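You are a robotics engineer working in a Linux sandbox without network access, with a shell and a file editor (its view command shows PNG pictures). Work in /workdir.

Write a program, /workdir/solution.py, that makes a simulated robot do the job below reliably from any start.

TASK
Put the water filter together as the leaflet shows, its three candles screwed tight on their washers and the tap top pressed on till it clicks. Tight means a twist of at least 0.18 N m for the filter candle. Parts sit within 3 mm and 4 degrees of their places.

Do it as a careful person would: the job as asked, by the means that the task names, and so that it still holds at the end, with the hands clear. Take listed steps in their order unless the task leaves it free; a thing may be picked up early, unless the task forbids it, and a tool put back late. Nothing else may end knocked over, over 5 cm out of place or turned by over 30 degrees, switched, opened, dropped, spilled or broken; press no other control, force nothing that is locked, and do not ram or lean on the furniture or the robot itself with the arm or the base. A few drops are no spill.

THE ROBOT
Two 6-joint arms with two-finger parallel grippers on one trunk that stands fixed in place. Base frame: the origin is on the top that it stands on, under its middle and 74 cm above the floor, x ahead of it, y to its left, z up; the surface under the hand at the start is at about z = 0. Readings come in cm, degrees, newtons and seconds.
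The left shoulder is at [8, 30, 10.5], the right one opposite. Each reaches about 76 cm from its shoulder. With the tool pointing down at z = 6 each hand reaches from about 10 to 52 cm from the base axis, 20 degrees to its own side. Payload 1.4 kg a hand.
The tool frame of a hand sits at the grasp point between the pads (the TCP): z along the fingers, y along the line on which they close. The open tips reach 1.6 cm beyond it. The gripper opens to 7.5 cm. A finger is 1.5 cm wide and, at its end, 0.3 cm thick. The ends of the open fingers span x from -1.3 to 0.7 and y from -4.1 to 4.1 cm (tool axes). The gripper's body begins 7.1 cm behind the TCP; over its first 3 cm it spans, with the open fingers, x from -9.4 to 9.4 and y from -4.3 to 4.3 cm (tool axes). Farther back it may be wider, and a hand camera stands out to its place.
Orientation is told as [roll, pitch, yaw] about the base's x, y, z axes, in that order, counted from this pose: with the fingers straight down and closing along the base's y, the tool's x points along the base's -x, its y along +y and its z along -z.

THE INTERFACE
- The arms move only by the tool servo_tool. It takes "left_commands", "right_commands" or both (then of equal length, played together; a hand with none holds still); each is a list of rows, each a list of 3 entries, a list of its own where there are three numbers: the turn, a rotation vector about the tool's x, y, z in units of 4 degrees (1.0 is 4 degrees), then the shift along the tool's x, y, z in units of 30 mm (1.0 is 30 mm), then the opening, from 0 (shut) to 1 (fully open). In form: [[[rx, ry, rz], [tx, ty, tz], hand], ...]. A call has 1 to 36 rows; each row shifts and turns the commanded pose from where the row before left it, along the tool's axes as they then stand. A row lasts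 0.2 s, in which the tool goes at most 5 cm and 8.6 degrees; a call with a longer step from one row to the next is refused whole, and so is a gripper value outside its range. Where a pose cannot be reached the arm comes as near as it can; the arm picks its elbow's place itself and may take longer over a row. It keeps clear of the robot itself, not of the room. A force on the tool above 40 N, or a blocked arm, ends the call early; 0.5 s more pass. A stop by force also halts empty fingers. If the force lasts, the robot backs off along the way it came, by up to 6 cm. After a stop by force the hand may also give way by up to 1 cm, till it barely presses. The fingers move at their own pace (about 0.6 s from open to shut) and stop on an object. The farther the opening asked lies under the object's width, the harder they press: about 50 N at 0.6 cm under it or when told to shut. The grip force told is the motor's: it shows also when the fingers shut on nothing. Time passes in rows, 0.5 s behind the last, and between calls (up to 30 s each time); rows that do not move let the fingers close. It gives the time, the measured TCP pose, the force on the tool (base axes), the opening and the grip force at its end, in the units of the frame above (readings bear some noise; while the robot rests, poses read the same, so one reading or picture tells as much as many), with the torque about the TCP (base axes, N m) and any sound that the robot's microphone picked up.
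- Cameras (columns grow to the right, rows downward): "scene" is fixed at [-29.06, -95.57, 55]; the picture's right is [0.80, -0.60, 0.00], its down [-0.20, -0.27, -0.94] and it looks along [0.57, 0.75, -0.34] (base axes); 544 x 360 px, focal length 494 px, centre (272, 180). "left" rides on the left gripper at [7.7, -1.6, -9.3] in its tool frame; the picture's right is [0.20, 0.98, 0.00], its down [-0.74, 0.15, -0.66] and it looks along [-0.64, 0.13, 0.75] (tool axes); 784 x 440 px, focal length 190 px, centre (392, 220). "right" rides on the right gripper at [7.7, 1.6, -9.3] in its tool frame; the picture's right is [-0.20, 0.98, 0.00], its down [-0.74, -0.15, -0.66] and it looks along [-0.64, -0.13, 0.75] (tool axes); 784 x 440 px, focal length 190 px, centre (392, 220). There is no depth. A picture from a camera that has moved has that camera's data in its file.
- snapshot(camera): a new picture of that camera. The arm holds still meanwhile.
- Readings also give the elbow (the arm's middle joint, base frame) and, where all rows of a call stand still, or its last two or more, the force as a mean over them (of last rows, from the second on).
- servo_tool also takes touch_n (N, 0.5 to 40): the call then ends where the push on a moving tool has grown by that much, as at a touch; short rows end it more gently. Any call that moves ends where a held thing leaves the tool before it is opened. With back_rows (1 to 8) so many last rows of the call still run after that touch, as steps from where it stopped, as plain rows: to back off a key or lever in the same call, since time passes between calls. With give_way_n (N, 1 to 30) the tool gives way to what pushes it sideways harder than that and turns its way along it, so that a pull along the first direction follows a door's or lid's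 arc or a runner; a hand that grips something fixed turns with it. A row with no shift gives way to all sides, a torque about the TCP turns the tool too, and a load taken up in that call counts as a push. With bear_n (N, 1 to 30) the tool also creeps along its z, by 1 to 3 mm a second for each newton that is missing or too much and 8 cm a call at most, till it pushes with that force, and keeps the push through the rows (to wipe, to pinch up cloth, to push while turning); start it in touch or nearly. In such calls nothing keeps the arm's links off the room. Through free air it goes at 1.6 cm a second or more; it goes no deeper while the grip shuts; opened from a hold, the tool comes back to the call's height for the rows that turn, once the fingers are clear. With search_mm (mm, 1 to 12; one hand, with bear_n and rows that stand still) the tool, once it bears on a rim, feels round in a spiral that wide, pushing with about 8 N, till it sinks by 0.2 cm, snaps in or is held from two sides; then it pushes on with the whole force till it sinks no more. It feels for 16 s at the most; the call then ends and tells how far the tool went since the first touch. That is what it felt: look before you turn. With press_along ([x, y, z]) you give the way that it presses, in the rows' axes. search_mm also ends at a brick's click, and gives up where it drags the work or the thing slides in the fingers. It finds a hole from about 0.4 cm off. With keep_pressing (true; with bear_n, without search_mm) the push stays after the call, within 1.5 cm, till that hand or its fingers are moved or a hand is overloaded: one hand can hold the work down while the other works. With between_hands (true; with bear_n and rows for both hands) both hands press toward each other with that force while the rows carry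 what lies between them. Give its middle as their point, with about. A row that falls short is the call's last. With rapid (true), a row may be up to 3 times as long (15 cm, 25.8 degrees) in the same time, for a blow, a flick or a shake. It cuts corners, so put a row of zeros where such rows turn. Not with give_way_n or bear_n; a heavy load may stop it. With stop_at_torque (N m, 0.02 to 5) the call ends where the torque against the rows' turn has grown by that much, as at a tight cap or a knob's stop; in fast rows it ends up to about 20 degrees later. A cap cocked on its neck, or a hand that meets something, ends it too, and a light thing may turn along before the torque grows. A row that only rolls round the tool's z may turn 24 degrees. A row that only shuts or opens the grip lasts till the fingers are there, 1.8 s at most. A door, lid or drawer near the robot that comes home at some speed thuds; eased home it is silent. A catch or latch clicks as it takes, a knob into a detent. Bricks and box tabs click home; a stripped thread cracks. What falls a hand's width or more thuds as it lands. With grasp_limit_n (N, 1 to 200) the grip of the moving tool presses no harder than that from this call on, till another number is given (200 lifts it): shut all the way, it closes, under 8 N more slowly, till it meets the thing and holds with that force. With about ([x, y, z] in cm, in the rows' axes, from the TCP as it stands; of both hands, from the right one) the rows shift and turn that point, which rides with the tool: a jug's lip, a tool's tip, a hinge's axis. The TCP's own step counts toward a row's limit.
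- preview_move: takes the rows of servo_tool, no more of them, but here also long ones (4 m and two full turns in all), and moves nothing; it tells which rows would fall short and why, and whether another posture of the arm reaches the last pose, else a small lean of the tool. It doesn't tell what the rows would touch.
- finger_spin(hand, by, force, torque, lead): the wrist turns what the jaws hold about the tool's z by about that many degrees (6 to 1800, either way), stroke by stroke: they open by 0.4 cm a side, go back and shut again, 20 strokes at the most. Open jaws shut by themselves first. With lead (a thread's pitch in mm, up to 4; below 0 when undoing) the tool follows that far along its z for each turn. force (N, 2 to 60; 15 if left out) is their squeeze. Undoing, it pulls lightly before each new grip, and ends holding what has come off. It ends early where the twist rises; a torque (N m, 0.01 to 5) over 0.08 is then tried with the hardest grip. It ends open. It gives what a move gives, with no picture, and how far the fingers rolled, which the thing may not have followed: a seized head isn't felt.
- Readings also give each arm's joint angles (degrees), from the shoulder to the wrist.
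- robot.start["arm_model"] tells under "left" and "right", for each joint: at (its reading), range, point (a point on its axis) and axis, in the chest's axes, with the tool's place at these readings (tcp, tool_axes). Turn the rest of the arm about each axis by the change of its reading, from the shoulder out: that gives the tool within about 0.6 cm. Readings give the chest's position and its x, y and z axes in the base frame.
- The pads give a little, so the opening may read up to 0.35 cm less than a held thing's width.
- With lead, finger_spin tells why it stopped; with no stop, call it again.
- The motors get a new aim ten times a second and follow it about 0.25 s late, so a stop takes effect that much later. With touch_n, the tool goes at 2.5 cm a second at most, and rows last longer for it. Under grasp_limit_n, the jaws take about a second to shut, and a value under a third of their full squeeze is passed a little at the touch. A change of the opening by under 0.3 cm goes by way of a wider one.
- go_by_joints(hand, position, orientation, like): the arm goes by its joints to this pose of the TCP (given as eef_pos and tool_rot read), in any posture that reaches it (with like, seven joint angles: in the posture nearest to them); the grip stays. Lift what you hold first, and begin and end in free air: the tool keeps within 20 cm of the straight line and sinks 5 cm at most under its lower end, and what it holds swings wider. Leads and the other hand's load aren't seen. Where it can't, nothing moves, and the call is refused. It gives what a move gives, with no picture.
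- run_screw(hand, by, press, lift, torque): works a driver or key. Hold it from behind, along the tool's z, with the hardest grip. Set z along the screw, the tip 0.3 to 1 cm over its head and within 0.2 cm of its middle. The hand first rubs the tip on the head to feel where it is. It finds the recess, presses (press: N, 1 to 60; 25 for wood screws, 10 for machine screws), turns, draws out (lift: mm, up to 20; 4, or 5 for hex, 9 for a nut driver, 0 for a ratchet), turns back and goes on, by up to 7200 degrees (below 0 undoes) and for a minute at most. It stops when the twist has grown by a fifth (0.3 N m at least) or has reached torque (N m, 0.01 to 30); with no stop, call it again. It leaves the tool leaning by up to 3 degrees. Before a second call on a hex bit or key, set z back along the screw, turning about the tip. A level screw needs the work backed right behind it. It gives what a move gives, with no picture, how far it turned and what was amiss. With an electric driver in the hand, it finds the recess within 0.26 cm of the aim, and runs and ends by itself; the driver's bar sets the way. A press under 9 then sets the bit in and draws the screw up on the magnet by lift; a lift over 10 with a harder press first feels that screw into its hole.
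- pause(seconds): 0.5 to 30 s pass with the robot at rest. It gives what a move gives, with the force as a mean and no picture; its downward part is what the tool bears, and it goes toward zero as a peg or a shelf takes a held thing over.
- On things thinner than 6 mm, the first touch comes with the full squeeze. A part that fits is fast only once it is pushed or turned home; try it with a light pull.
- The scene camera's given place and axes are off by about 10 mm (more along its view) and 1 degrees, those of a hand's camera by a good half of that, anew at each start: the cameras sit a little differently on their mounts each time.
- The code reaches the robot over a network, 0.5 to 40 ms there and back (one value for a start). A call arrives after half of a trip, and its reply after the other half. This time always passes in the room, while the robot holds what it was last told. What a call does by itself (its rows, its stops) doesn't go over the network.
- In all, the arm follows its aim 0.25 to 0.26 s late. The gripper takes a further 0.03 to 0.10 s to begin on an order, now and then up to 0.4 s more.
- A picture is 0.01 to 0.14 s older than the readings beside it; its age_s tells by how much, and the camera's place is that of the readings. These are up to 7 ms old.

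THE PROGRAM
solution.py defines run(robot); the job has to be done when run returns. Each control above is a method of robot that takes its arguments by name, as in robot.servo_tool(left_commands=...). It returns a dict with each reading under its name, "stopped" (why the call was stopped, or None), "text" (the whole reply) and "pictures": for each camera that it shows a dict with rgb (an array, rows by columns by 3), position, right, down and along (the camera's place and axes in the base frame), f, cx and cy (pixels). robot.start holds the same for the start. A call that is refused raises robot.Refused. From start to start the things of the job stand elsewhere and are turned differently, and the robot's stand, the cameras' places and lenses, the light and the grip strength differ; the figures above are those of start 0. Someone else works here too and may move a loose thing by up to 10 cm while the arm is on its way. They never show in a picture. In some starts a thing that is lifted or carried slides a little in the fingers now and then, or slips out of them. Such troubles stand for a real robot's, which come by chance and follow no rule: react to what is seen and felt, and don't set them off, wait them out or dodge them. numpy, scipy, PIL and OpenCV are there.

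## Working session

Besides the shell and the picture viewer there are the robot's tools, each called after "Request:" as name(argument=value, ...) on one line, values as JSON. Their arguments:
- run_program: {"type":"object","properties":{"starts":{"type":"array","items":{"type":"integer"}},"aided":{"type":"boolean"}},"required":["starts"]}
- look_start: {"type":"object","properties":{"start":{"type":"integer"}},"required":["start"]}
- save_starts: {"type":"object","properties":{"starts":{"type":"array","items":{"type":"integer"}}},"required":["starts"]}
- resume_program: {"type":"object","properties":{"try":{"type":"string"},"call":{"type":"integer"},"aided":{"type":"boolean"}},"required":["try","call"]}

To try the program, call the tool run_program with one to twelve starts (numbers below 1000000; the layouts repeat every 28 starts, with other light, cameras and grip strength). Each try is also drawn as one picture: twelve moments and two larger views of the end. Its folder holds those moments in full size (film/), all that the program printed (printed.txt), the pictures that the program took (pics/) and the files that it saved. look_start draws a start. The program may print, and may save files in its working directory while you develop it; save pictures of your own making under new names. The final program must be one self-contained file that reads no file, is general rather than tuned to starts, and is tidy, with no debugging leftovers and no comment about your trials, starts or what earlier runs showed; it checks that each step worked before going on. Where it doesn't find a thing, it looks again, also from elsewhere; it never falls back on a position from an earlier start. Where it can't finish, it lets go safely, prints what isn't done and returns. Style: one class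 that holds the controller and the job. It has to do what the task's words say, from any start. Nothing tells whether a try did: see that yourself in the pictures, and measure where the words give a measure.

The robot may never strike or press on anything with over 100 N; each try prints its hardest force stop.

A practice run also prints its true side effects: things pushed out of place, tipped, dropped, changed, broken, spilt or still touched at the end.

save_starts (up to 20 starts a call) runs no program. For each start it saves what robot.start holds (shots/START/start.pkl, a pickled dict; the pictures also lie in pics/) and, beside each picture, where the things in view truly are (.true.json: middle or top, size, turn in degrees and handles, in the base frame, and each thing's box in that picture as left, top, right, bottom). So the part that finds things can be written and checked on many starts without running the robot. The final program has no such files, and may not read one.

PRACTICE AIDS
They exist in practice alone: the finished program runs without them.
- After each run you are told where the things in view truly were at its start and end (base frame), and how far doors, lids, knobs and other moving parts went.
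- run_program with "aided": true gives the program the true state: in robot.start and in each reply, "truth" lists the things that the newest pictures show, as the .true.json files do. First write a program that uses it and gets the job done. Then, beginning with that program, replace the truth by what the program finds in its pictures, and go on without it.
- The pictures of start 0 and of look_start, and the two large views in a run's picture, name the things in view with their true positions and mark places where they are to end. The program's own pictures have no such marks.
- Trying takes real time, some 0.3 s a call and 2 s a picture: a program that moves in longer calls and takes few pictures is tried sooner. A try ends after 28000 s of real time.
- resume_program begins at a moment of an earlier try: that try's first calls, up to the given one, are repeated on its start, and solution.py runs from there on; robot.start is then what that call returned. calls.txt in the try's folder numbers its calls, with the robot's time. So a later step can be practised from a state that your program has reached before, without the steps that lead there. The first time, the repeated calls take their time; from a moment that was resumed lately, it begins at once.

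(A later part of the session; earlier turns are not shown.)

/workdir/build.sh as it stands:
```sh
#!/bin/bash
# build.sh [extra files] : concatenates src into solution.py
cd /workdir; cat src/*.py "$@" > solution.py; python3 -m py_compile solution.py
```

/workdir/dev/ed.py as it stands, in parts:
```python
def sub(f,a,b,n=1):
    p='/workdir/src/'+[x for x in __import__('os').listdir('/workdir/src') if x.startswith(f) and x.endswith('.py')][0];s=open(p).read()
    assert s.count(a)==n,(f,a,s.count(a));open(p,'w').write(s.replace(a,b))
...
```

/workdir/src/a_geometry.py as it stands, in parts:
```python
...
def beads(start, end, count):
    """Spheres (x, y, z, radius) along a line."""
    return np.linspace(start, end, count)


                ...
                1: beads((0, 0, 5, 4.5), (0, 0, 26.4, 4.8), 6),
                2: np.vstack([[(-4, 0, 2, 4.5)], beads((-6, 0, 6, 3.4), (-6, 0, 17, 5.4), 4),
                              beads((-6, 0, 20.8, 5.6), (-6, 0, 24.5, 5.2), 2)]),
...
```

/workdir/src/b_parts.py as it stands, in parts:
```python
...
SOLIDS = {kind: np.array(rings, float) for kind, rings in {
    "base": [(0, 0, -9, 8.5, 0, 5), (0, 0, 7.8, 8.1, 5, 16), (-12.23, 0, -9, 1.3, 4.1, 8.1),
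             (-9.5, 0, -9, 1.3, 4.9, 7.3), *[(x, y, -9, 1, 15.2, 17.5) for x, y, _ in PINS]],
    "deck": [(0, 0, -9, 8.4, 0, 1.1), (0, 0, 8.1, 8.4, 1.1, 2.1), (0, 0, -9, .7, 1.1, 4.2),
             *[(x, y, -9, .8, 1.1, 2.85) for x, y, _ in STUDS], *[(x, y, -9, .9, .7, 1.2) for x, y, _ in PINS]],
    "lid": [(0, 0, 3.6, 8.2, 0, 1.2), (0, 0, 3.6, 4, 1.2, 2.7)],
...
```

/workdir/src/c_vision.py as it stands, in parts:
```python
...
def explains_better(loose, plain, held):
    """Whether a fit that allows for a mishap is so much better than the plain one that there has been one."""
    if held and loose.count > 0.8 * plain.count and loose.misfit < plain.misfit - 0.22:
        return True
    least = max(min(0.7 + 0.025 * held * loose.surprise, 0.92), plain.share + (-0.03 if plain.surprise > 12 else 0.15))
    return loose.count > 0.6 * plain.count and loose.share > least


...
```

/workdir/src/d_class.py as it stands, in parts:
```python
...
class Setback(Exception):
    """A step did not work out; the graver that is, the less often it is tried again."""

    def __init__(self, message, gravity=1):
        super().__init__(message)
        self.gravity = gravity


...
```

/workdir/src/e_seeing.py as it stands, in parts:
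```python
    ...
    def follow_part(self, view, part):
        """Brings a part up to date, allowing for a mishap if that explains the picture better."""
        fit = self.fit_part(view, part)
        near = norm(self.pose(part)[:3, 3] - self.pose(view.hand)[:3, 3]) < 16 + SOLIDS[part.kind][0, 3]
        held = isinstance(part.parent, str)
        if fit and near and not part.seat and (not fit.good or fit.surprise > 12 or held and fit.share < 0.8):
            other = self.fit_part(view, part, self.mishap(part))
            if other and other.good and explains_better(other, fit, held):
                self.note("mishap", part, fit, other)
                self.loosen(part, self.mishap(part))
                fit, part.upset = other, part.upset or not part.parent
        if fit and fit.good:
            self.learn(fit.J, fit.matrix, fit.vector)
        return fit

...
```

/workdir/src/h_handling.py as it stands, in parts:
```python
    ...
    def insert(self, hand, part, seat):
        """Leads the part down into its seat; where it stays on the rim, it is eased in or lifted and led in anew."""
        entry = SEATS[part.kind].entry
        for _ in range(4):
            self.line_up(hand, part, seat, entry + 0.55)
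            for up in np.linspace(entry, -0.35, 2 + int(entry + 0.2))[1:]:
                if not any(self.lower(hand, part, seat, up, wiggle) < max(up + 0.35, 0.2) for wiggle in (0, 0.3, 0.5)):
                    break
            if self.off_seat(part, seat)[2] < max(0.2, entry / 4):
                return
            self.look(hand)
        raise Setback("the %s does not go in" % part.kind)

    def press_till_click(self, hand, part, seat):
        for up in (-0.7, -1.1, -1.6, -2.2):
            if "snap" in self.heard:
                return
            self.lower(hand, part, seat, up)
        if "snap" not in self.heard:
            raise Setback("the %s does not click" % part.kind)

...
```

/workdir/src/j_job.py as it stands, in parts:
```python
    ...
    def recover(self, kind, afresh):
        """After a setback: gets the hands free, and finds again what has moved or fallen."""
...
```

```bash
cd /workdir; cat src/i_* src/j_*; cat dev/harness.py dev/x6.py; cat dev/ed.py dev/s.sh
```

```text
    # ------------------------------------------------------------ screwing

    def best_stroke(self, hand, candle):
        """The grip and the two yaws between which the hand can turn a candle farthest."""
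        ease, strokes = self.grip_eases(hand, candle, self.pose(candle), [0])[0], []
        for count in range(3, 14):
            spans = np.array([np.roll(ease, -k, 1) for k in range(count)])
            worth = np.minimum(spans.min(0) - 1.1, 0) * 100 + 10 * count + 10 * spans.mean(0)
            tilt, first = np.unravel_index(worth.argmax(), worth.shape)
            strokes.append(Record(worth=worth.max(), hand=hand, grip=grip_pose(HOLDS["candle"], TILTS[tilt]),
                                  end=YAWS[first], start=YAWS[first] + 10 * (count - 1)))
        return max(strokes, key=lambda stroke: stroke.worth)

    def last_yaw(self, stroke, candle):
        """The yaw at which a stroke must end at the latest, for the sake of the joints."""
        yaws = np.arange(stroke.start, stroke.end - 9, -1.0)
        q = self.joints_for(stroke.hand, shift(*self.pose(candle)[:3, 3]) @ turn(2, yaws) @ stroke.grip)
        yaws = yaws[np.cumprod(joint_margin(q + self.arms[stroke.hand].trim) > 1) > 0]
        if len(yaws) < 15:
            raise Setback("the %s hand cannot turn the candle" % stroke.hand)
        return yaws[-1]

    def swing(self, stroke, candle, start, end, sink=0.0, **options):
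        """Swings the hand round the candle's axis; gives the yaw reached and the twist against the hand."""
        hand, yaws = stroke.hand, np.linspace(start, end, int(abs(end - start) / 7.5) + 2)[1:]
        tools = shift(*self.pose(candle)[:3, 3] - [0, 0, sink]) @ turn(2, yaws) @ stroke.grip
        stopped = self.play(hand, link_frames(hand, self.joints_for(hand, tools) + self.arms[hand].trim)[6], **options)
        if stopped and "torque" not in stopped:
            raise Setback("the %s hand was stopped (%s)" % (hand, stopped))
        reached = end + (heading(self.pose(hand)[:2, 1]) - 90 - end + 180) % 360 - 180 if stopped else end
        self.note("swing", hand, candle, reached)
        return reached, np.inf if stopped else self.reply[hand + "_torque"][2]

    def tighten(self, stroke, candle, yaw, last):
        """Turns on in small steps, while the twist holds up; tells whether it has become tight."""
        twists = []
        while yaw - 3 >= last and len(twists) < 8:
            yaw, twist = self.swing(stroke, candle, yaw, yaw - 3, 0.1)
            twists.append(twist)
            if len(twists) >= 4 and np.mean(twists[-3:]) > 0.32 or len(twists) >= 3 and np.mean(twists[-3:]) < 0.08:
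                break
        return yaw, len(twists) >= 4 and np.mean(twists[-4:]) > 0.22

    def screw(self, candle):
        """Turns a candle, stroke by stroke, until it is tight."""
        stroke = max((self.best_stroke(hand, candle) for hand in SIDES), key=lambda s: s.worth + 20 * (s.hand == "left"))
        hand, gap, turned = stroke.hand, HOLDS["candle"].width + 1.3, 0

        def tool():
            return shift(*self.pose(candle)[:3, 3]) @ turn(2, stroke.start) @ stroke.grip
        self.park(OTHER[hand])
        self.arms[hand].gap = gap
        self.come_near(hand, lambda: self.clear_of(hand, tool(), 3), candle)
        while not candle.tight:
            if turned > 2400:
                raise Setback("the candle does not get tight", gravity=4)
            yaw, last, left = stroke.start, self.last_yaw(stroke, candle), candle.pose[2, 3] - THREAD_END
            end = max(stroke.end, last)
            self.settle(hand, tool())
            self.set_gap(hand, 0)
            while yaw > end and not candle.tight:
                goal = max(yaw - 30, end) if left < 0.14 else end
                yaw, twist = self.swing(stroke, candle, yaw, goal, 0.1, stop_at_torque=0.25)
                if twist > 0.16:
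                    yaw, candle.tight = self.tighten(stroke, candle, yaw, last)
            self.set_gap(hand, gap)
            turned += stroke.start - yaw
            candle.pose = shift(0, 0, -min(PITCH * (stroke.start - yaw) / 360, max(left, 0))) @ candle.pose
            self.loosen(candle, spread([0.01, 0.01, 0.04], 0.1))
            self.loosen_stack(0.4 if candle.tight else 0.05)
            if candle.tight:
                self.draw_back(hand)
            else:
                self.swing(stroke, candle, yaw, stroke.start)
            self.confirm(hand, candle, candle.parent)
            self.note("stroke", turned, candle.pose[:3, 3])

    def screw_down(self, candle):
        """Screws a candle tight, and sees that it has come down on its washer."""
        self.search("base")
        if not candle.tight:
            self.screw(candle)
        for _ in range(2):
            self.inspect(self.busy_hand(), candle.parent)
        if candle.pose[2, 3] > THREAD_END + 0.2:
            candle.tight = False
            raise Setback("the candle binds above its washer")

    # ------------------------------------------------------------ the steps of the leaflet

    def centred(self, kind, on):
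        """The middle of a part's seat; a part with much play makes up for how far those below it are off."""
        off, below = np.zeros(3), on
        while kind in LOOSE_FITS and below.parent:
            off, below = off + self.pose(below.parent)[:3, :2] @ below.pose[:2, 3], below.parent
        return -off @ self.pose(on)[:3, :3] * min(0.6, 0.1 / (norm(off) + 1e-9))

    def next_seat(self, kind):
        """The seat for a part of this kind; of the three studs, the farthest free one."""
        on, taken = self.all_of(SEATS[kind].on)[0], [part.seat.place[:2] for part in self.all_of(kind) if part.seat]
        places = [TAP] if kind in ("seal", "tap top") else STUDS if COUNTS[kind] == 3 else [self.centred(kind, on)]
        places = [at for at in places if all(norm(np.subtract(at[:2], other)) > 1 for other in taken)]
        at = max(places, key=lambda at: norm((apply(self.pose(on), at) - shoulder("left")[:3, 3])[:2]))
        return make_seat(on, (*at[:2], SEATS[kind].height))

    def holder(self):
        return next((hand for hand, arm in self.arms.items() if arm.held), None)

    def fetch(self, kind, seat):
        """Takes up a part of this kind with a grip that suits its seat, if need be by way of another spot."""
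        for _ in range(4):
            loose = [part for part in self.all_of(kind) if not part.seat and (part.parent or not part.missed)]
            for part in loose:
                if part.upset and kind in FALLEN_MARKS and not part.parent:
                    self.study(part)
            plan = max((self.direct_plan(part, seat) for part in [p for p in loose if p.parent] or loose),
                       key=lambda plan: plan.ease)
            relay = self.easing_move(plan.part, seat) if plan.ease < 0.7 else plan
            if relay.ease < plan.ease + 0.2:
                break
            self.note("plan", relay)
            self.pick(relay)
            self.set_down(relay.hand, relay.part, relay.spot)
        self.note("plan", plan)
        if plan.ease < 0.15:
            self.inspect(self.nearer_hand(plan.part), plan.part)
            raise Setback("no hand can take the %s to its place" % kind)
        self.pick(plan)

    def place(self, kind):
        """Takes a part of this kind to its seat and lets go of it there."""
        self.search("base")
        seat = self.next_seat(kind)
        if not self.holder():
            self.search(kind)
            self.fetch(kind, seat)
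        hand = self.holder()
        part = self.arms[hand].held
        if self.turn_seat(hand, part, seat) < 0.1:
            self.set_down(hand, part)
            raise Setback("the %s needs another grip" % kind)
        self.park(OTHER[hand])
        self.hover(hand, part, seat)
        self.heard = ""
        self.insert(hand, part, seat)
        if kind == "tap top":
            self.press_till_click(hand, part, seat)
        self.release(hand, part, seat)
        return hand, part, seat

    def fit(self, kind):
        """Places a part of this kind until it sits right, and screws it down if it is a candle."""
        for _ in range(4):
            for arm in self.arms.values():
                arm.refused, arm.stumbles = np.zeros((0, 6)), []
            hand, part, seat = self.persist(kind, self.place, kind)
            if self.persist(kind, self.sits_right, hand, part, seat) or "snap" in self.heard and part.parent:
                part.seat = seat
                return self.persist(kind, self.screw_down, part) if kind == "candle" else None
            self.note("setback", Setback("does not sit right"))
        raise Setback("the %s does not sit right" % kind)

    def recover(self, kind, afresh):
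        """After a setback: gets the hands free, and finds again what has moved or fallen."""
        for hand, arm in self.arms.items():
            if arm.held and not self.grips(hand):
                self.lose(arm.held)
                arm.held = None
            elif arm.held and arm.held.missed:
                self.put(arm.held, hand, arm.held.gripped, self.mishap(arm.held))
            if not arm.held and not arm.gap:
                self.set_gap(hand, self.reply[hand + "_finger_gap"] + 1.5)
            if not self.is_parked(hand):
                self.slide(hand, self.clear_of(hand, self.pose(hand), 4))
                self.look(hand)
            if arm.held and (afresh or arm.held.kind != kind):
                self.set_down(hand, arm.held)

    def shun_stumbles(self):
        """A posture in which things have gone wrong twice is shunned."""
        for hand, arm in self.arms.items():
            if any(abs(arm.q - q).max() < 3 for q in arm.stumbles) and not self.is_parked(hand):
                arm.refused = np.vstack([arm.refused, arm.q])
            arm.stumbles.append(arm.q)

    def persist(self, kind, step, *arguments):
        """Does a step, and after a setback tries it anew."""
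        troubles = []
        while sum(trouble.gravity for trouble in troubles) < 10:
            try:
                if troubles:
                    self.recover(kind, len(troubles) % 3 == 0)
                return step(*arguments)
            except Setback as setback:
                self.note("setback", setback)
                troubles.append(setback)
                self.shun_stumbles()
        raise troubles[-1]

    def park_both(self):
        for hand in SIDES:
            self.park(hand)

    def withdraw(self):
        """Sets down what is still held and folds both arms away."""
        try:
            if self.holder():
                self.persist(None, self.recover, None, True)
            self.persist(None, self.park_both)
        except Setback as setback:
            print("The arms are not folded away: %s." % setback)
            for hand, arm in self.arms.items():
                if arm.held:
                    self.slide(hand, shift(0, 0, -self.pose(arm.held)[2, 3]) @ self.pose(hand), touch_n=6)
                    self.set_gap(hand, FULL_GAP)

    def assemble(self):
        steps = list(STEPS)
        try:
            self.survey()
            while steps:
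                self.note("step", steps[0])
                self.fit(steps[0])
                steps.pop(0)
            print("The water filter is put together.")
        except Setback as setback:
            print("Not fitted: %s (%s)." % (", ".join(steps), setback))
        self.withdraw()


def run(robot):
    FilterAssembly(robot).assemble()


# ---- development harness
import pickle, os, time, traceback, copy
class Recorder:
    def __init__(s, robot, n=0):
        s.r = robot; s.start = robot.start; s.Refused = robot.Refused; s.n = n; s.log = []; s.last={}; s.hands=None
        s.log.append(('start', None, s.strip(robot.start)))
    def watch(s, r):
        if 'left_eef_pos' in r: s.hands=(r['left_eef_pos'],r['right_eef_pos'])
        for t in r.get('truth',[]):
            if t['name'] in NAMES and t['tilt']>20 and (t['name'],round(t['centre'][0]),round(t['centre'][1])) not in s.last:
                s.last[t['name'],round(t['centre'][0]),round(t['centre'][1])]=1;say(s.n,'TIPPED',t)
            if t['name'] in NAMES and COUNTS[NAMES[t['name']]]==1:
                old=s.last.get(t['name']);s.last[t['name']]=t
                if old and old['foot_top_z'][0]<.1 and t['foot_top_z'][0]<.1 and norm(np.subtract(old['centre'],t['centre']))>1: say(s.n,'MOVED',t['name'],old['centre'],t['centre'],old['yaw'],t['yaw'],t['tilt'],s.hands)
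    def strip(s, r):
        r = dict(r); r['pictures'] = {k: {a: b for a, b in p.items() if a != 'rgb'} for k, p in r.get('pictures', {}).items()}
        return r
    def __getattr__(s, name):
        def call(**kw):
            s.n += 1; r = getattr(s.r, name)(**kw); s.log.append((name, kw, s.strip(r)))
            if 'leant' in r['text']: say(s.n,'LEANT',[l for l in r['text'].split(chr(10)) if 'leant' in l])
            if r.get('heard') or r['stopped']: say(s.n,name,'HEARD',r.get('heard'),'STOPPED',r['stopped'])
            s.watch(r)
            return r
        return call
def state(job): return {**{k: v for k, v in vars(job).items() if k not in ('robot', 'room')},'sightings':[Record(hand=s.hand,q=s.q,round=s.round) for s in job.sightings]}
NAMES={'water filter base':'base','tap seal':'seal','tap top':'tap top','candle deck':'deck','sealing washer':'washer','upper tank':'tank','filter lid':'lid','strainer cup':'strainer','filler cap':'cap','filter candle':'candle'}
def true_pose(t):
    k=NAMES[t['name']];c=np.array(t['centre'],float);c[2]=t['foot_top_z'][0]
    if k=='base': return shift(*c)@turn(2,t['yaw']+90)@shift(1.79,0,0)
    if k=='deck': return shift(*c)@turn(2,t['yaw']+90)@shift(-.8,0,0)
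    return shift(*c)
np.set_printoptions(linewidth=200,suppress=True,precision=2)
def truth_of(job,part):
    ts=[t for t in job.robot.log[-1][2].get('truth',[]) if NAMES.get(t['name'])==part.kind]
    return min(ts,key=lambda t:norm(true_pose(t)[:3,3]-job.pose(part)[:3,3]),default=None)
def fs(f): return 'none' if f is None else f'n{f.count} sh{f.share:.2f} col{f.colours:.2f} sur{f.surprise:.0f}{f" m{f.marks}:{f.marks_share:.2f}" if f.marks>3 else ""} {"ok" if f.good else "BAD"}'
def draw(job,view,sc=2):
    im=cv2.resize(cv2.convertScaleAbs(view.rgb[:,:,::-1]*(1-.3*(view.free[...,None]==0)),alpha=1.3),None,fx=sc,fy=sc,interpolation=cv2.INTER_CUBIC)
    C=job.pose(job.arms[view.hand].camera)
    for p in job.parts:
        e=expected_edges(view,C,p.kind,job.pose(p),job.scene(p))
        if e is None: continue
        u=project(view,apply(inv(C)@job.pose(p),e.points));off,ok=edge_offsets(view,u,e,2)
        for a,o,g in zip(u,off,ok): cv2.circle(im,tuple(int(b) for b in ((a+.5)*sc-.5).round()),1,(0,255,0) if g and abs(o)<.8 else (0,255,255) if g else (0,0,255),-1)
    return im
import collections
RECENT=collections.deque(maxlen=3)
def say(*a):
    open('notes.txt','a').write(' '.join(str(x) for x in a)+'\n')
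def sounds(job):
    return job.reply.get('heard','')
class Dev(FilterAssembly):
    pictures=True
    def note(s,*a):
        try: s.note2(*a)
        except Exception: say('NOTE FAILED',traceback.format_exc(limit=-1))
    def note2(s,what,*a):
        n=s.robot.n
        if what=='look':
            hand,view=a
            say(n,'look',hand,'; '.join(p.kind+' '+fs(f) for p in s.parts for f in [view.fits.get(p.at)] if f and (not f.good or p.parent==hand or norm(s.pose(p)[:3,3]-s.pose(hand)[:3,3])<14)))
            if s.pictures: cv2.imwrite(f'o{n:04d}.jpg',draw(s,view))
        elif what=='swing':
            hand,part,yaw=a;t=truth_of(s,part);b=truth_of(s,part.parent)
            say(n,'swing',round(yaw),s.reply[hand+'_torque'][2],s.reply[hand+'_contact_force'],t and (t['yaw'],t['foot_top_z'][0],t['tilt']),b and (b['yaw'],b['tilt']))
        elif what=='shut':
            hand,part=a;say(n,'shut',s.reply[hand+'_finger_gap'],s.reply[hand+'_grip_force'],s.reply[hand+'_contact_force'],'tip',round(apply(s.pose(hand),finger_pieces(2)[0])[:,2].min()-s.pose(part)[2,3],2),[(t['centre'],t['tilt']) for t in [truth_of(s,part)] if t])
        elif what in('hover','lower','seated'):
            hand,part,seat=a[:3];e=s.off_seat(part,seat);t,b=truth_of(s,part),seat.on and truth_of(s,seat.on)
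            M,J=s.relative(part,seat.on);sg=np.sqrt(np.diag(J@s.covariance@J.T))
            tr=None
            if t and b:
                U=min([true_pose(b)@turn(2,a) for a in (0,120,240)],key=lambda U:norm(U[:2,0]-s.pose(seat.on)[:2,0])) if seat.on.kind in PERIODS else shift(*true_pose(b)[:3,3])@turn(2,heading(s.pose(seat.on)[:2,0]))
                tr=(inv(U@seat.pose)@true_pose(t))[:3,3]
            say(n,what,part.kind,'est',e[:3],(e[3:]/DEG).round(1),'sig',sg[:3],'true',tr,t and t['tilt'],b and b['tilt'],'F',s.reply[hand+'_contact_force'],*[round(x,2) for x in a[3:]])
        elif what=='study':
            p,v,fits,m=a;t=truth_of(s,p);b=m.argmin();names=['up','down']+[str(y) for y in range(0,360,15)];W=rests(p.kind)[:,:3,2]
            if len(m)<len(W): W=np.delete(W,1,0);names.remove('down')
            o=np.where(W@W[b]<.7,m,99).argmin()
            C=s.pose(s.arms[v.hand].camera);w=C[:3,3]-middle(p.kind,s.pose(p))
            say(n,'STUDY',p.kind,names[b],round(m[b],2),'next',names[o],round(m[o],2),'dist',round(norm(w)),'along',round(unit(w)@W[b],2),t and (t['tilt'],t['yaw']))
            v.sightings=None;pickle.dump((v,C,s.pose(p),p.kind,getattr(p,'laid',None)),open(f'st_{n:04d}.pkl','wb'))
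        elif what=='mount':
            if a[1] is None or a[1].share<.9: say(n,'MOUNT',a[0],a[1] and (round(a[1].share,2),round(a[1].misfit,2)),a[2])
        elif what=='mishap':
            p,f,o=a;say(n,'MISHAP',p.kind,getattr(p.parent,'kind',p.parent),fs(f),'->',fs(o),o.motion[:3],(o.motion[3:]/DEG).round(1))
        elif what=='settle':
            d=norm((s.pose(a[0])-a[1])[:3,3])
            if d>.6: say(n,'MISS',round(d,2),s.reply[a[0]+'_contact_force'])
        elif what=='plan':
            p=a[0];say(n,'plan',p.part.kind,s.pose(p.part)[:3,3].round(1),p.hand,round(p.ease,2),'side' if p.hold is not HOLDS[p.part.kind] else '','tilt',round(lean(p.grip)),'yaw',round(heading(p.grip[:2,1])-90),getattr(p,'spot',''))
        elif what=='step':
            s.steps=getattr(s,'steps',-1)+1;s.checkpoint(str(s.steps));say(n,'STEP',a[0],'t',s.reply['time_s'],'cpu',round(time.process_time()))
        elif what=='setback':
            say(n,'SETBACK',a[0],[f.name for f in traceback.extract_tb(a[0].__traceback__)][1:]);s.checkpoint(f's{n}')
            for m,blob in RECENT: open(f'lk_{m:04d}.pkl','wb').write(blob)
        elif what!='try': say(n,what,*a)
    def look(s,hand,picture=None):
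        picture=picture or s.robot.snapshot(camera=hand)["pictures"][hand]
        st=state(s);RECENT.append((s.robot.n,pickle.dumps((st,hand,picture,s.robot.log[-1][2].get('truth')))))
        return super().look(hand,picture)
    def checkpoint(s,name,**more):
        pickle.dump((state(s),s.robot.n,more),open(f'ck_{name}.pkl','wb'));say('checkpoint',name,'call',s.robot.n)
def resume(robot,run,name):
    st,n,more=pickle.load(open(f'/workdir/runs/{run}/ck_{name}.pkl','rb'))
    job=Dev.__new__(Dev);vars(job).update(st);job.room=None;job.robot=Recorder(robot,n);return job,Record(**more)
def guarded(f):
    def run(robot):
        box=[]
        try: f(robot,box)
        except Exception: traceback.print_exc(limit=-3)
        if box: pickle.dump(box[0].robot.log,open('log.pkl','wb'));box[0].checkpoint('end')
    return run
@guarded
def run(robot,box):
    job=Dev(Recorder(robot));box.append(job)
    job.assemble()
def sub(f,a,b,n=1):
    p='/workdir/src/'+[x for x in __import__('os').listdir('/workdir/src') if x.startswith(f) and x.endswith('.py')][0];s=open(p).read()
    assert s.count(a)==n,(f,a,s.count(a));open(p,'w').write(s.replace(a,b))
def cut(f,a,b,new):
    """replaces from the start of a up to (not including) b"""
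    p='/workdir/src/'+[x for x in __import__('os').listdir('/workdir/src') if x.startswith(f) and x.endswith('.py')][0];s=open(p).read()
    i=s.index(a);j=s.index(b,i+1) if b else len(s);open(p,'w').write(s[:i]+new+s[j:])
#!/bin/bash
# summary of setbacks for a batch
cd /workdir; for d in runs/$1_*; do echo "== $d $(tail -1 $d/printed.txt | cut -c1-100)"; grep -E "${2:-SETBACK|MOVED|LEANT|STOPPED [^N]}" $d/notes.txt | grep -v "STOPPED.*torque" | sed "s/'//g" | cut -c1-200; done
```

```bash
cd /workdir; cat dev/t29.py; grep -n LEANT runs/03[4-7]*/notes.txt | cut -c1-300; python3 dev/t29.py 037_start609 527
```

```text
from lib import *
run,n=sys.argv[1],int(sys.argv[2])
st,_,_=pickle.load(open(f'runs/{run}/ck_s{n}.pkl','rb'));job=FilterAssembly.__new__(FilterAssembly);vars(job).update(st);job.room=None
L=pickle.load(open(f'runs/{run}/log.pkl','rb'))
print(L[n][2]['text'][:600])
def rp(r,h):
    job.reply=r;return job.read_pose(h)
prev=[r for _,_,r in L[:n] if 'left_eef_pos' in r][-1]
T=rp(prev,'left');Ts=[]
for row in L[n][1]['left_commands']:
    T=T@as_pose(np.r_[np.array(row[1])*3,np.array(row[0])*4*DEG]);Ts.append(T)
q=joint_angles('left',np.array(Ts));job.arms['left'].refused=np.zeros((0,6))
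S=job.arm_spheres('left',q,False);names=[(k,i) for k,s in LINK_SPHERES.items() for i in range(len(s))]
cl=job.clearance('left',q)
for k in range(0,len(q),2):
    best=(99,)
    for p in job.parts:
        for x,y,inner,outer,b,t in solids(p.kind,job.pose(p)):
            r=np.hypot(S[k,:,0]-x,S[k,:,1]-y);dr=np.maximum(inner-r,r-outer);dz=np.maximum(b-S[k,:,2],S[k,:,2]-t)
            d=np.hypot(np.maximum(dr,0),np.maximum(dz,0))-S[k,:,3];i=d.argmin()
            if d[i]<best[0]:
                F=job.true_frames('left',q[k])[names[i][0]];c=S[k,i,:3];u=unit(c[:2]-[x,y]);pt=np.r_[np.array([x,y])+u*outer,np.clip(c[2],b,t)]
                best=(round(d[i],1),p.kind,names[i],apply(inv(F),pt).round(1))
    print(k,q[k].round(0),round(cl[k],1),best)
print(L[n][2]['left_joint angles'],L[n][2]['left_elbow'])
runs/037_start609/notes.txt:389:527 LEANT ['the left forearm leant on something, up to 7 N']
runs/037_start609/notes.txt:392:528 LEANT ['the left forearm leant on something, up to 7 N']
time_s: 820.5
left_eef_pos: [43.79, -19.63, 7.59]
left_tool_rot: [-3.5, -45.9, -24.2]
left_contact_force: [-2.4, 1.5, 1.0]
left_torque: [0.02, 0.0, -0.02]
left_finger_gap: 3.73
left_grip_force: 0.0
left_joint angles: [56.2, 56.9, 0.0, 40.5, 40.0, 109.2, 23.0]
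left_elbow: [19.49, 10.19, 24.73]
right_eef_pos: [21.37, -42.92, 35.59]
right_tool_rot: [0.5, -51.9, -40.2]
right_contact_force: [0.4, -0.3, 0.0]
right_torque: [-0.03, 0.01, -0.04]
right_finger_gap: 7.5
right_grip_force: 0.1
right_joint angles: [-40.8, -29.5, 0.0, 79.3, 78.2, 89.0, -0.3]
right_elbow: [-2.25, -22.76, 33.57]
left joints all
0 [-58.  44.  50.  45. -20. -24.] 4.0 (np.float64(4.6), 'lid', (2, 3), array([ 0.5,  6.6, 12.3]))
2 [-57.  50.  46.  42. -20. -24.] 3.0 (np.float64(3.0), 'lid', (2, 3), array([-2.1,  6.4, 11.4]))
4 [-56.  57.  42.  39. -19. -23.] 1.6 (np.float64(1.6), 'lid', (2, 0), array([-3.9,  5.8,  4. ]))
[56.2, 56.9, 0.0, 40.5, 40.0, 109.2, 23.0] [19.49, 10.19, 24.73]
```

View /workdir/start0/pics/000_scene.png

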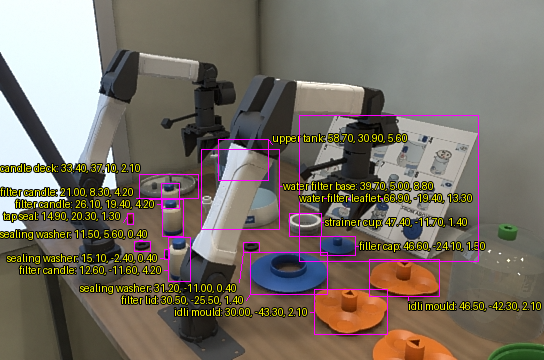

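```bash
cd /workdir; cp -r src /tmp/src_bak5; cat dev/plans.py; (time python3 dev/plans.py) > /tmp/plans_before.txt 2>&1; tail -40 /tmp/plans_before.txt
```

```text
from lib import *
from multiprocessing import Pool
def one(f):
    job=load_job(f);job.table=(job.clutter==0).astype('f4');out=[];t=time.time()
    if len(job.parts)<14: return f,['incomplete']
    job.wall=min(job.wall,job.pose(job.all_of('base')[0])[1,3]+48)
    for h in SIDES: job.arms[h].q=PARKED[h];job.arms[h].refused=np.zeros((0,6));job.sought=[]
    for kind in STEPS:
        seat=job.next_seat(kind)
        plan=max((job.direct_plan(p,seat) for p in job.all_of(kind) if not p.seat),key=lambda p:p.ease)
        part=plan.part
        if plan.ease<1.0:
            picks=[job.pick_eases(h,part).max() for h in SIDES];mv=job.easing_move(part,seat) if plan.ease<.7 else None
            places=[job.seat_eases(h,part,seat).max() for h in SIDES]
            out.append(f'{kind} {job.pose(part)[:2,3].round(0)} {plan.hand[0]} {plan.ease:.1f} pick {np.round(picks,1)} place {np.round(places,1)}'+(f" MOVE {mv.part.kind} {mv.hand[0]} {mv.spot} {mv.ease:.1f}" if mv and mv.ease>-9 else ""))
        job.put(part,seat.on,seat.pose,spread(.05,.2));part.seat=seat
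    return f,out+[f'{time.time()-t:.0f}s']
if __name__=='__main__':
    fs={int(f.split('start')[1].split('/')[0])%28:f for f in sorted(glob.glob('runs/0[2-9][0-9]*/ck_0.pkl')) if f>'runs/021' and '023_start43' not in f}
    for f,o in Pool(2).imap(one,[fs[k] for k in sorted(fs) if len(sys.argv)<2 or str(k) in sys.argv[1:]]): print(int(f.split('start')[1].split('/')[0])%28,f[5:-9],' | '.join(o))
0 034_start84 cap [ 47. -24.] r 0.8 pick [0.5 2. ] place [1.7 1.6] | 6s
1 034_start85 tap top [18. 32.] l 0.9 pick [1.2 0.9] place [1.8 1.3] | 4s
2 034_start86 6s
3 034_start87 5s
4 021_start4 4s
5 034_start89 5s
6 036_start90 5s
7 036_start91 tap top [54. 12.] l 0.3 pick [ 0.3 -1. ] place [1.8 1.7] MOVE tank l [56. 27.] 1.3 | 10s
8 036_start92 5s
9 036_start93 5s
10 036_start94 seal [54. -2.] r 1.0 pick [0.1 0.9] place [1.8 1.8] | 5s
11 024_start11 washer [ 16. -25.] l 0.9 pick [0.8 0.6] place [1.8 1.8] | 5s
12 037_start600 washer [17. 25.] r 0.9 pick [0.9 0.7] place [1.8 1.7] | cap [ 49. -24.] r 0.7 pick [-1.  2.] place [1.7 1.6] MOVE cap r [26. -6.] 1.2 | 5s
13 037_start601 5s
14 037_start602 candle [15. 33.] r 0.9 pick [0.5 0.8] place [1.8 1.8] | 4s
15 037_start603 strainer [ 50. -12.] l 0.9 pick [0.8 2. ] place [1.7 1.6] | 5s
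16 037_start604 washer [16. 35.] l 0.3 pick [ 0.4 -1. ] place [ 1.8 -1. ] MOVE washer l [38. 54.] 0.6 | 6s
17 037_start605 washer [15. 25.] r -0.8 pick [0.2 0.5] place [ 1.8 -1. ] MOVE washer r [35.  3.] 0.7 | 7s
18 037_start606 candle [19. 30.] l 0.9 pick [1.6 1.6] place [1.8 0.6] | 4s
19 037_start607 seal [17. 28.] l 1.0 pick [1.  0.6] place [1.8 1.7] | 4s
20 037_start608 4s
21 037_start609 4s
22 033_start78 washer [6. 6.] l 0.9 pick [0.8 0.3] place [1.8 1.7] | 5s
23 033_start79 3s
24 033_start80 5s
25 033_start81 cap [ 50. -23.] r 0.6 pick [-1.  2.] place [1.7 1.6] MOVE cap r [26. -6.] 1.4 | 5s
26 034_start82 4s
27 033_start83 5s

real	1m12.243s
user	2m18.786s
sys	0m0.379s
```

```bash
cd /workdir/dev; cat > _e.py <<'EOF'
from ed import *
sub('a_','''2: np.vstack([[(-4, 0, 2, 4.5)], beads((-6, 0, 6, 3.4), (-6, 0, 17, 5.4), 4),''','''2: np.vstack([[(-3.5, 0, 2, 6)], beads((-5, 0, 6.5, 5.2), (-6, 0, 17, 5.4), 4),''')
sub('e_','''            if other and other.good and explains_better(other, fit, held):''','''            enough = other and (held or other.count > 7 * SOLIDS[part.kind][0, 3])
            if enough and other.good and explains_better(other, fit, held):''')
sub('d_','''    """A step did not work out; the graver that is, the less often it is tried again."""

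    def __init__(self, message, gravity=1):
        super().__init__(message)
        self.gravity = gravity
''','''    """A step did not work out; the graver that is, the less often it is tried again."""

    def __init__(self, message, gravity=1, regrip=False):
        super().__init__(message)
        self.gravity, self.regrip = gravity, regrip
''')
sub('h_','''raise Setback("the %s does not go in" % part.kind)''','''raise Setback("the %s does not go in" % part.kind, regrip=True)''')
sub('h_','''raise Setback("the %s does not click" % part.kind)''','''raise Setback("the %s does not click" % part.kind, regrip=True)''')
sub('j_','''self.recover(kind, len(troubles) % 3 == 0)''','''self.recover(kind, troubles[-1].regrip or len(troubles) % 3 == 0)''')
EOF
python3 _e.py; cd ..; ./build.sh dev/harness.py dev/x6.py; python3 dev/plans.py > /tmp/plans_after.txt 2>&1; diff <(sed 's/[0-9]*s$//' /tmp/plans_before.txt) <(sed 's/[0-9]*s$//' /tmp/plans_after.txt); python3 dev/t29.py 037_start609 527 | tail -4
```

```text
22c22
< 21 037_start609 
---
> 21 037_start609 strainer [41. -6.] l 1.0 pick [0.9 2. ] place [1.7 1.6] | 
29,32d28
< 
< real	1m12.
< user	2m18.
< sys	0m0.
0 [-58.  44.  50.  45. -20. -24.] 3.5 (np.float64(3.5), 'lid', (2, 2), array([ 0.7,  6.4, 10.4]))
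2 [-57.  50.  46.  42. -20. -24.] 1.6 (np.float64(1.6), 'lid', (2, 2), array([-1.9,  5.9,  9.6]))
4 [-56.  57.  42.  39. -19. -23.] 0.2 (np.float64(0.2), 'lid', (2, 0), array([-3.8,  5.8,  4. ]))
[56.2, 56.9, 0.0, 40.5, 40.0, 109.2, 23.0] [19.49, 10.19, 24.73]
```

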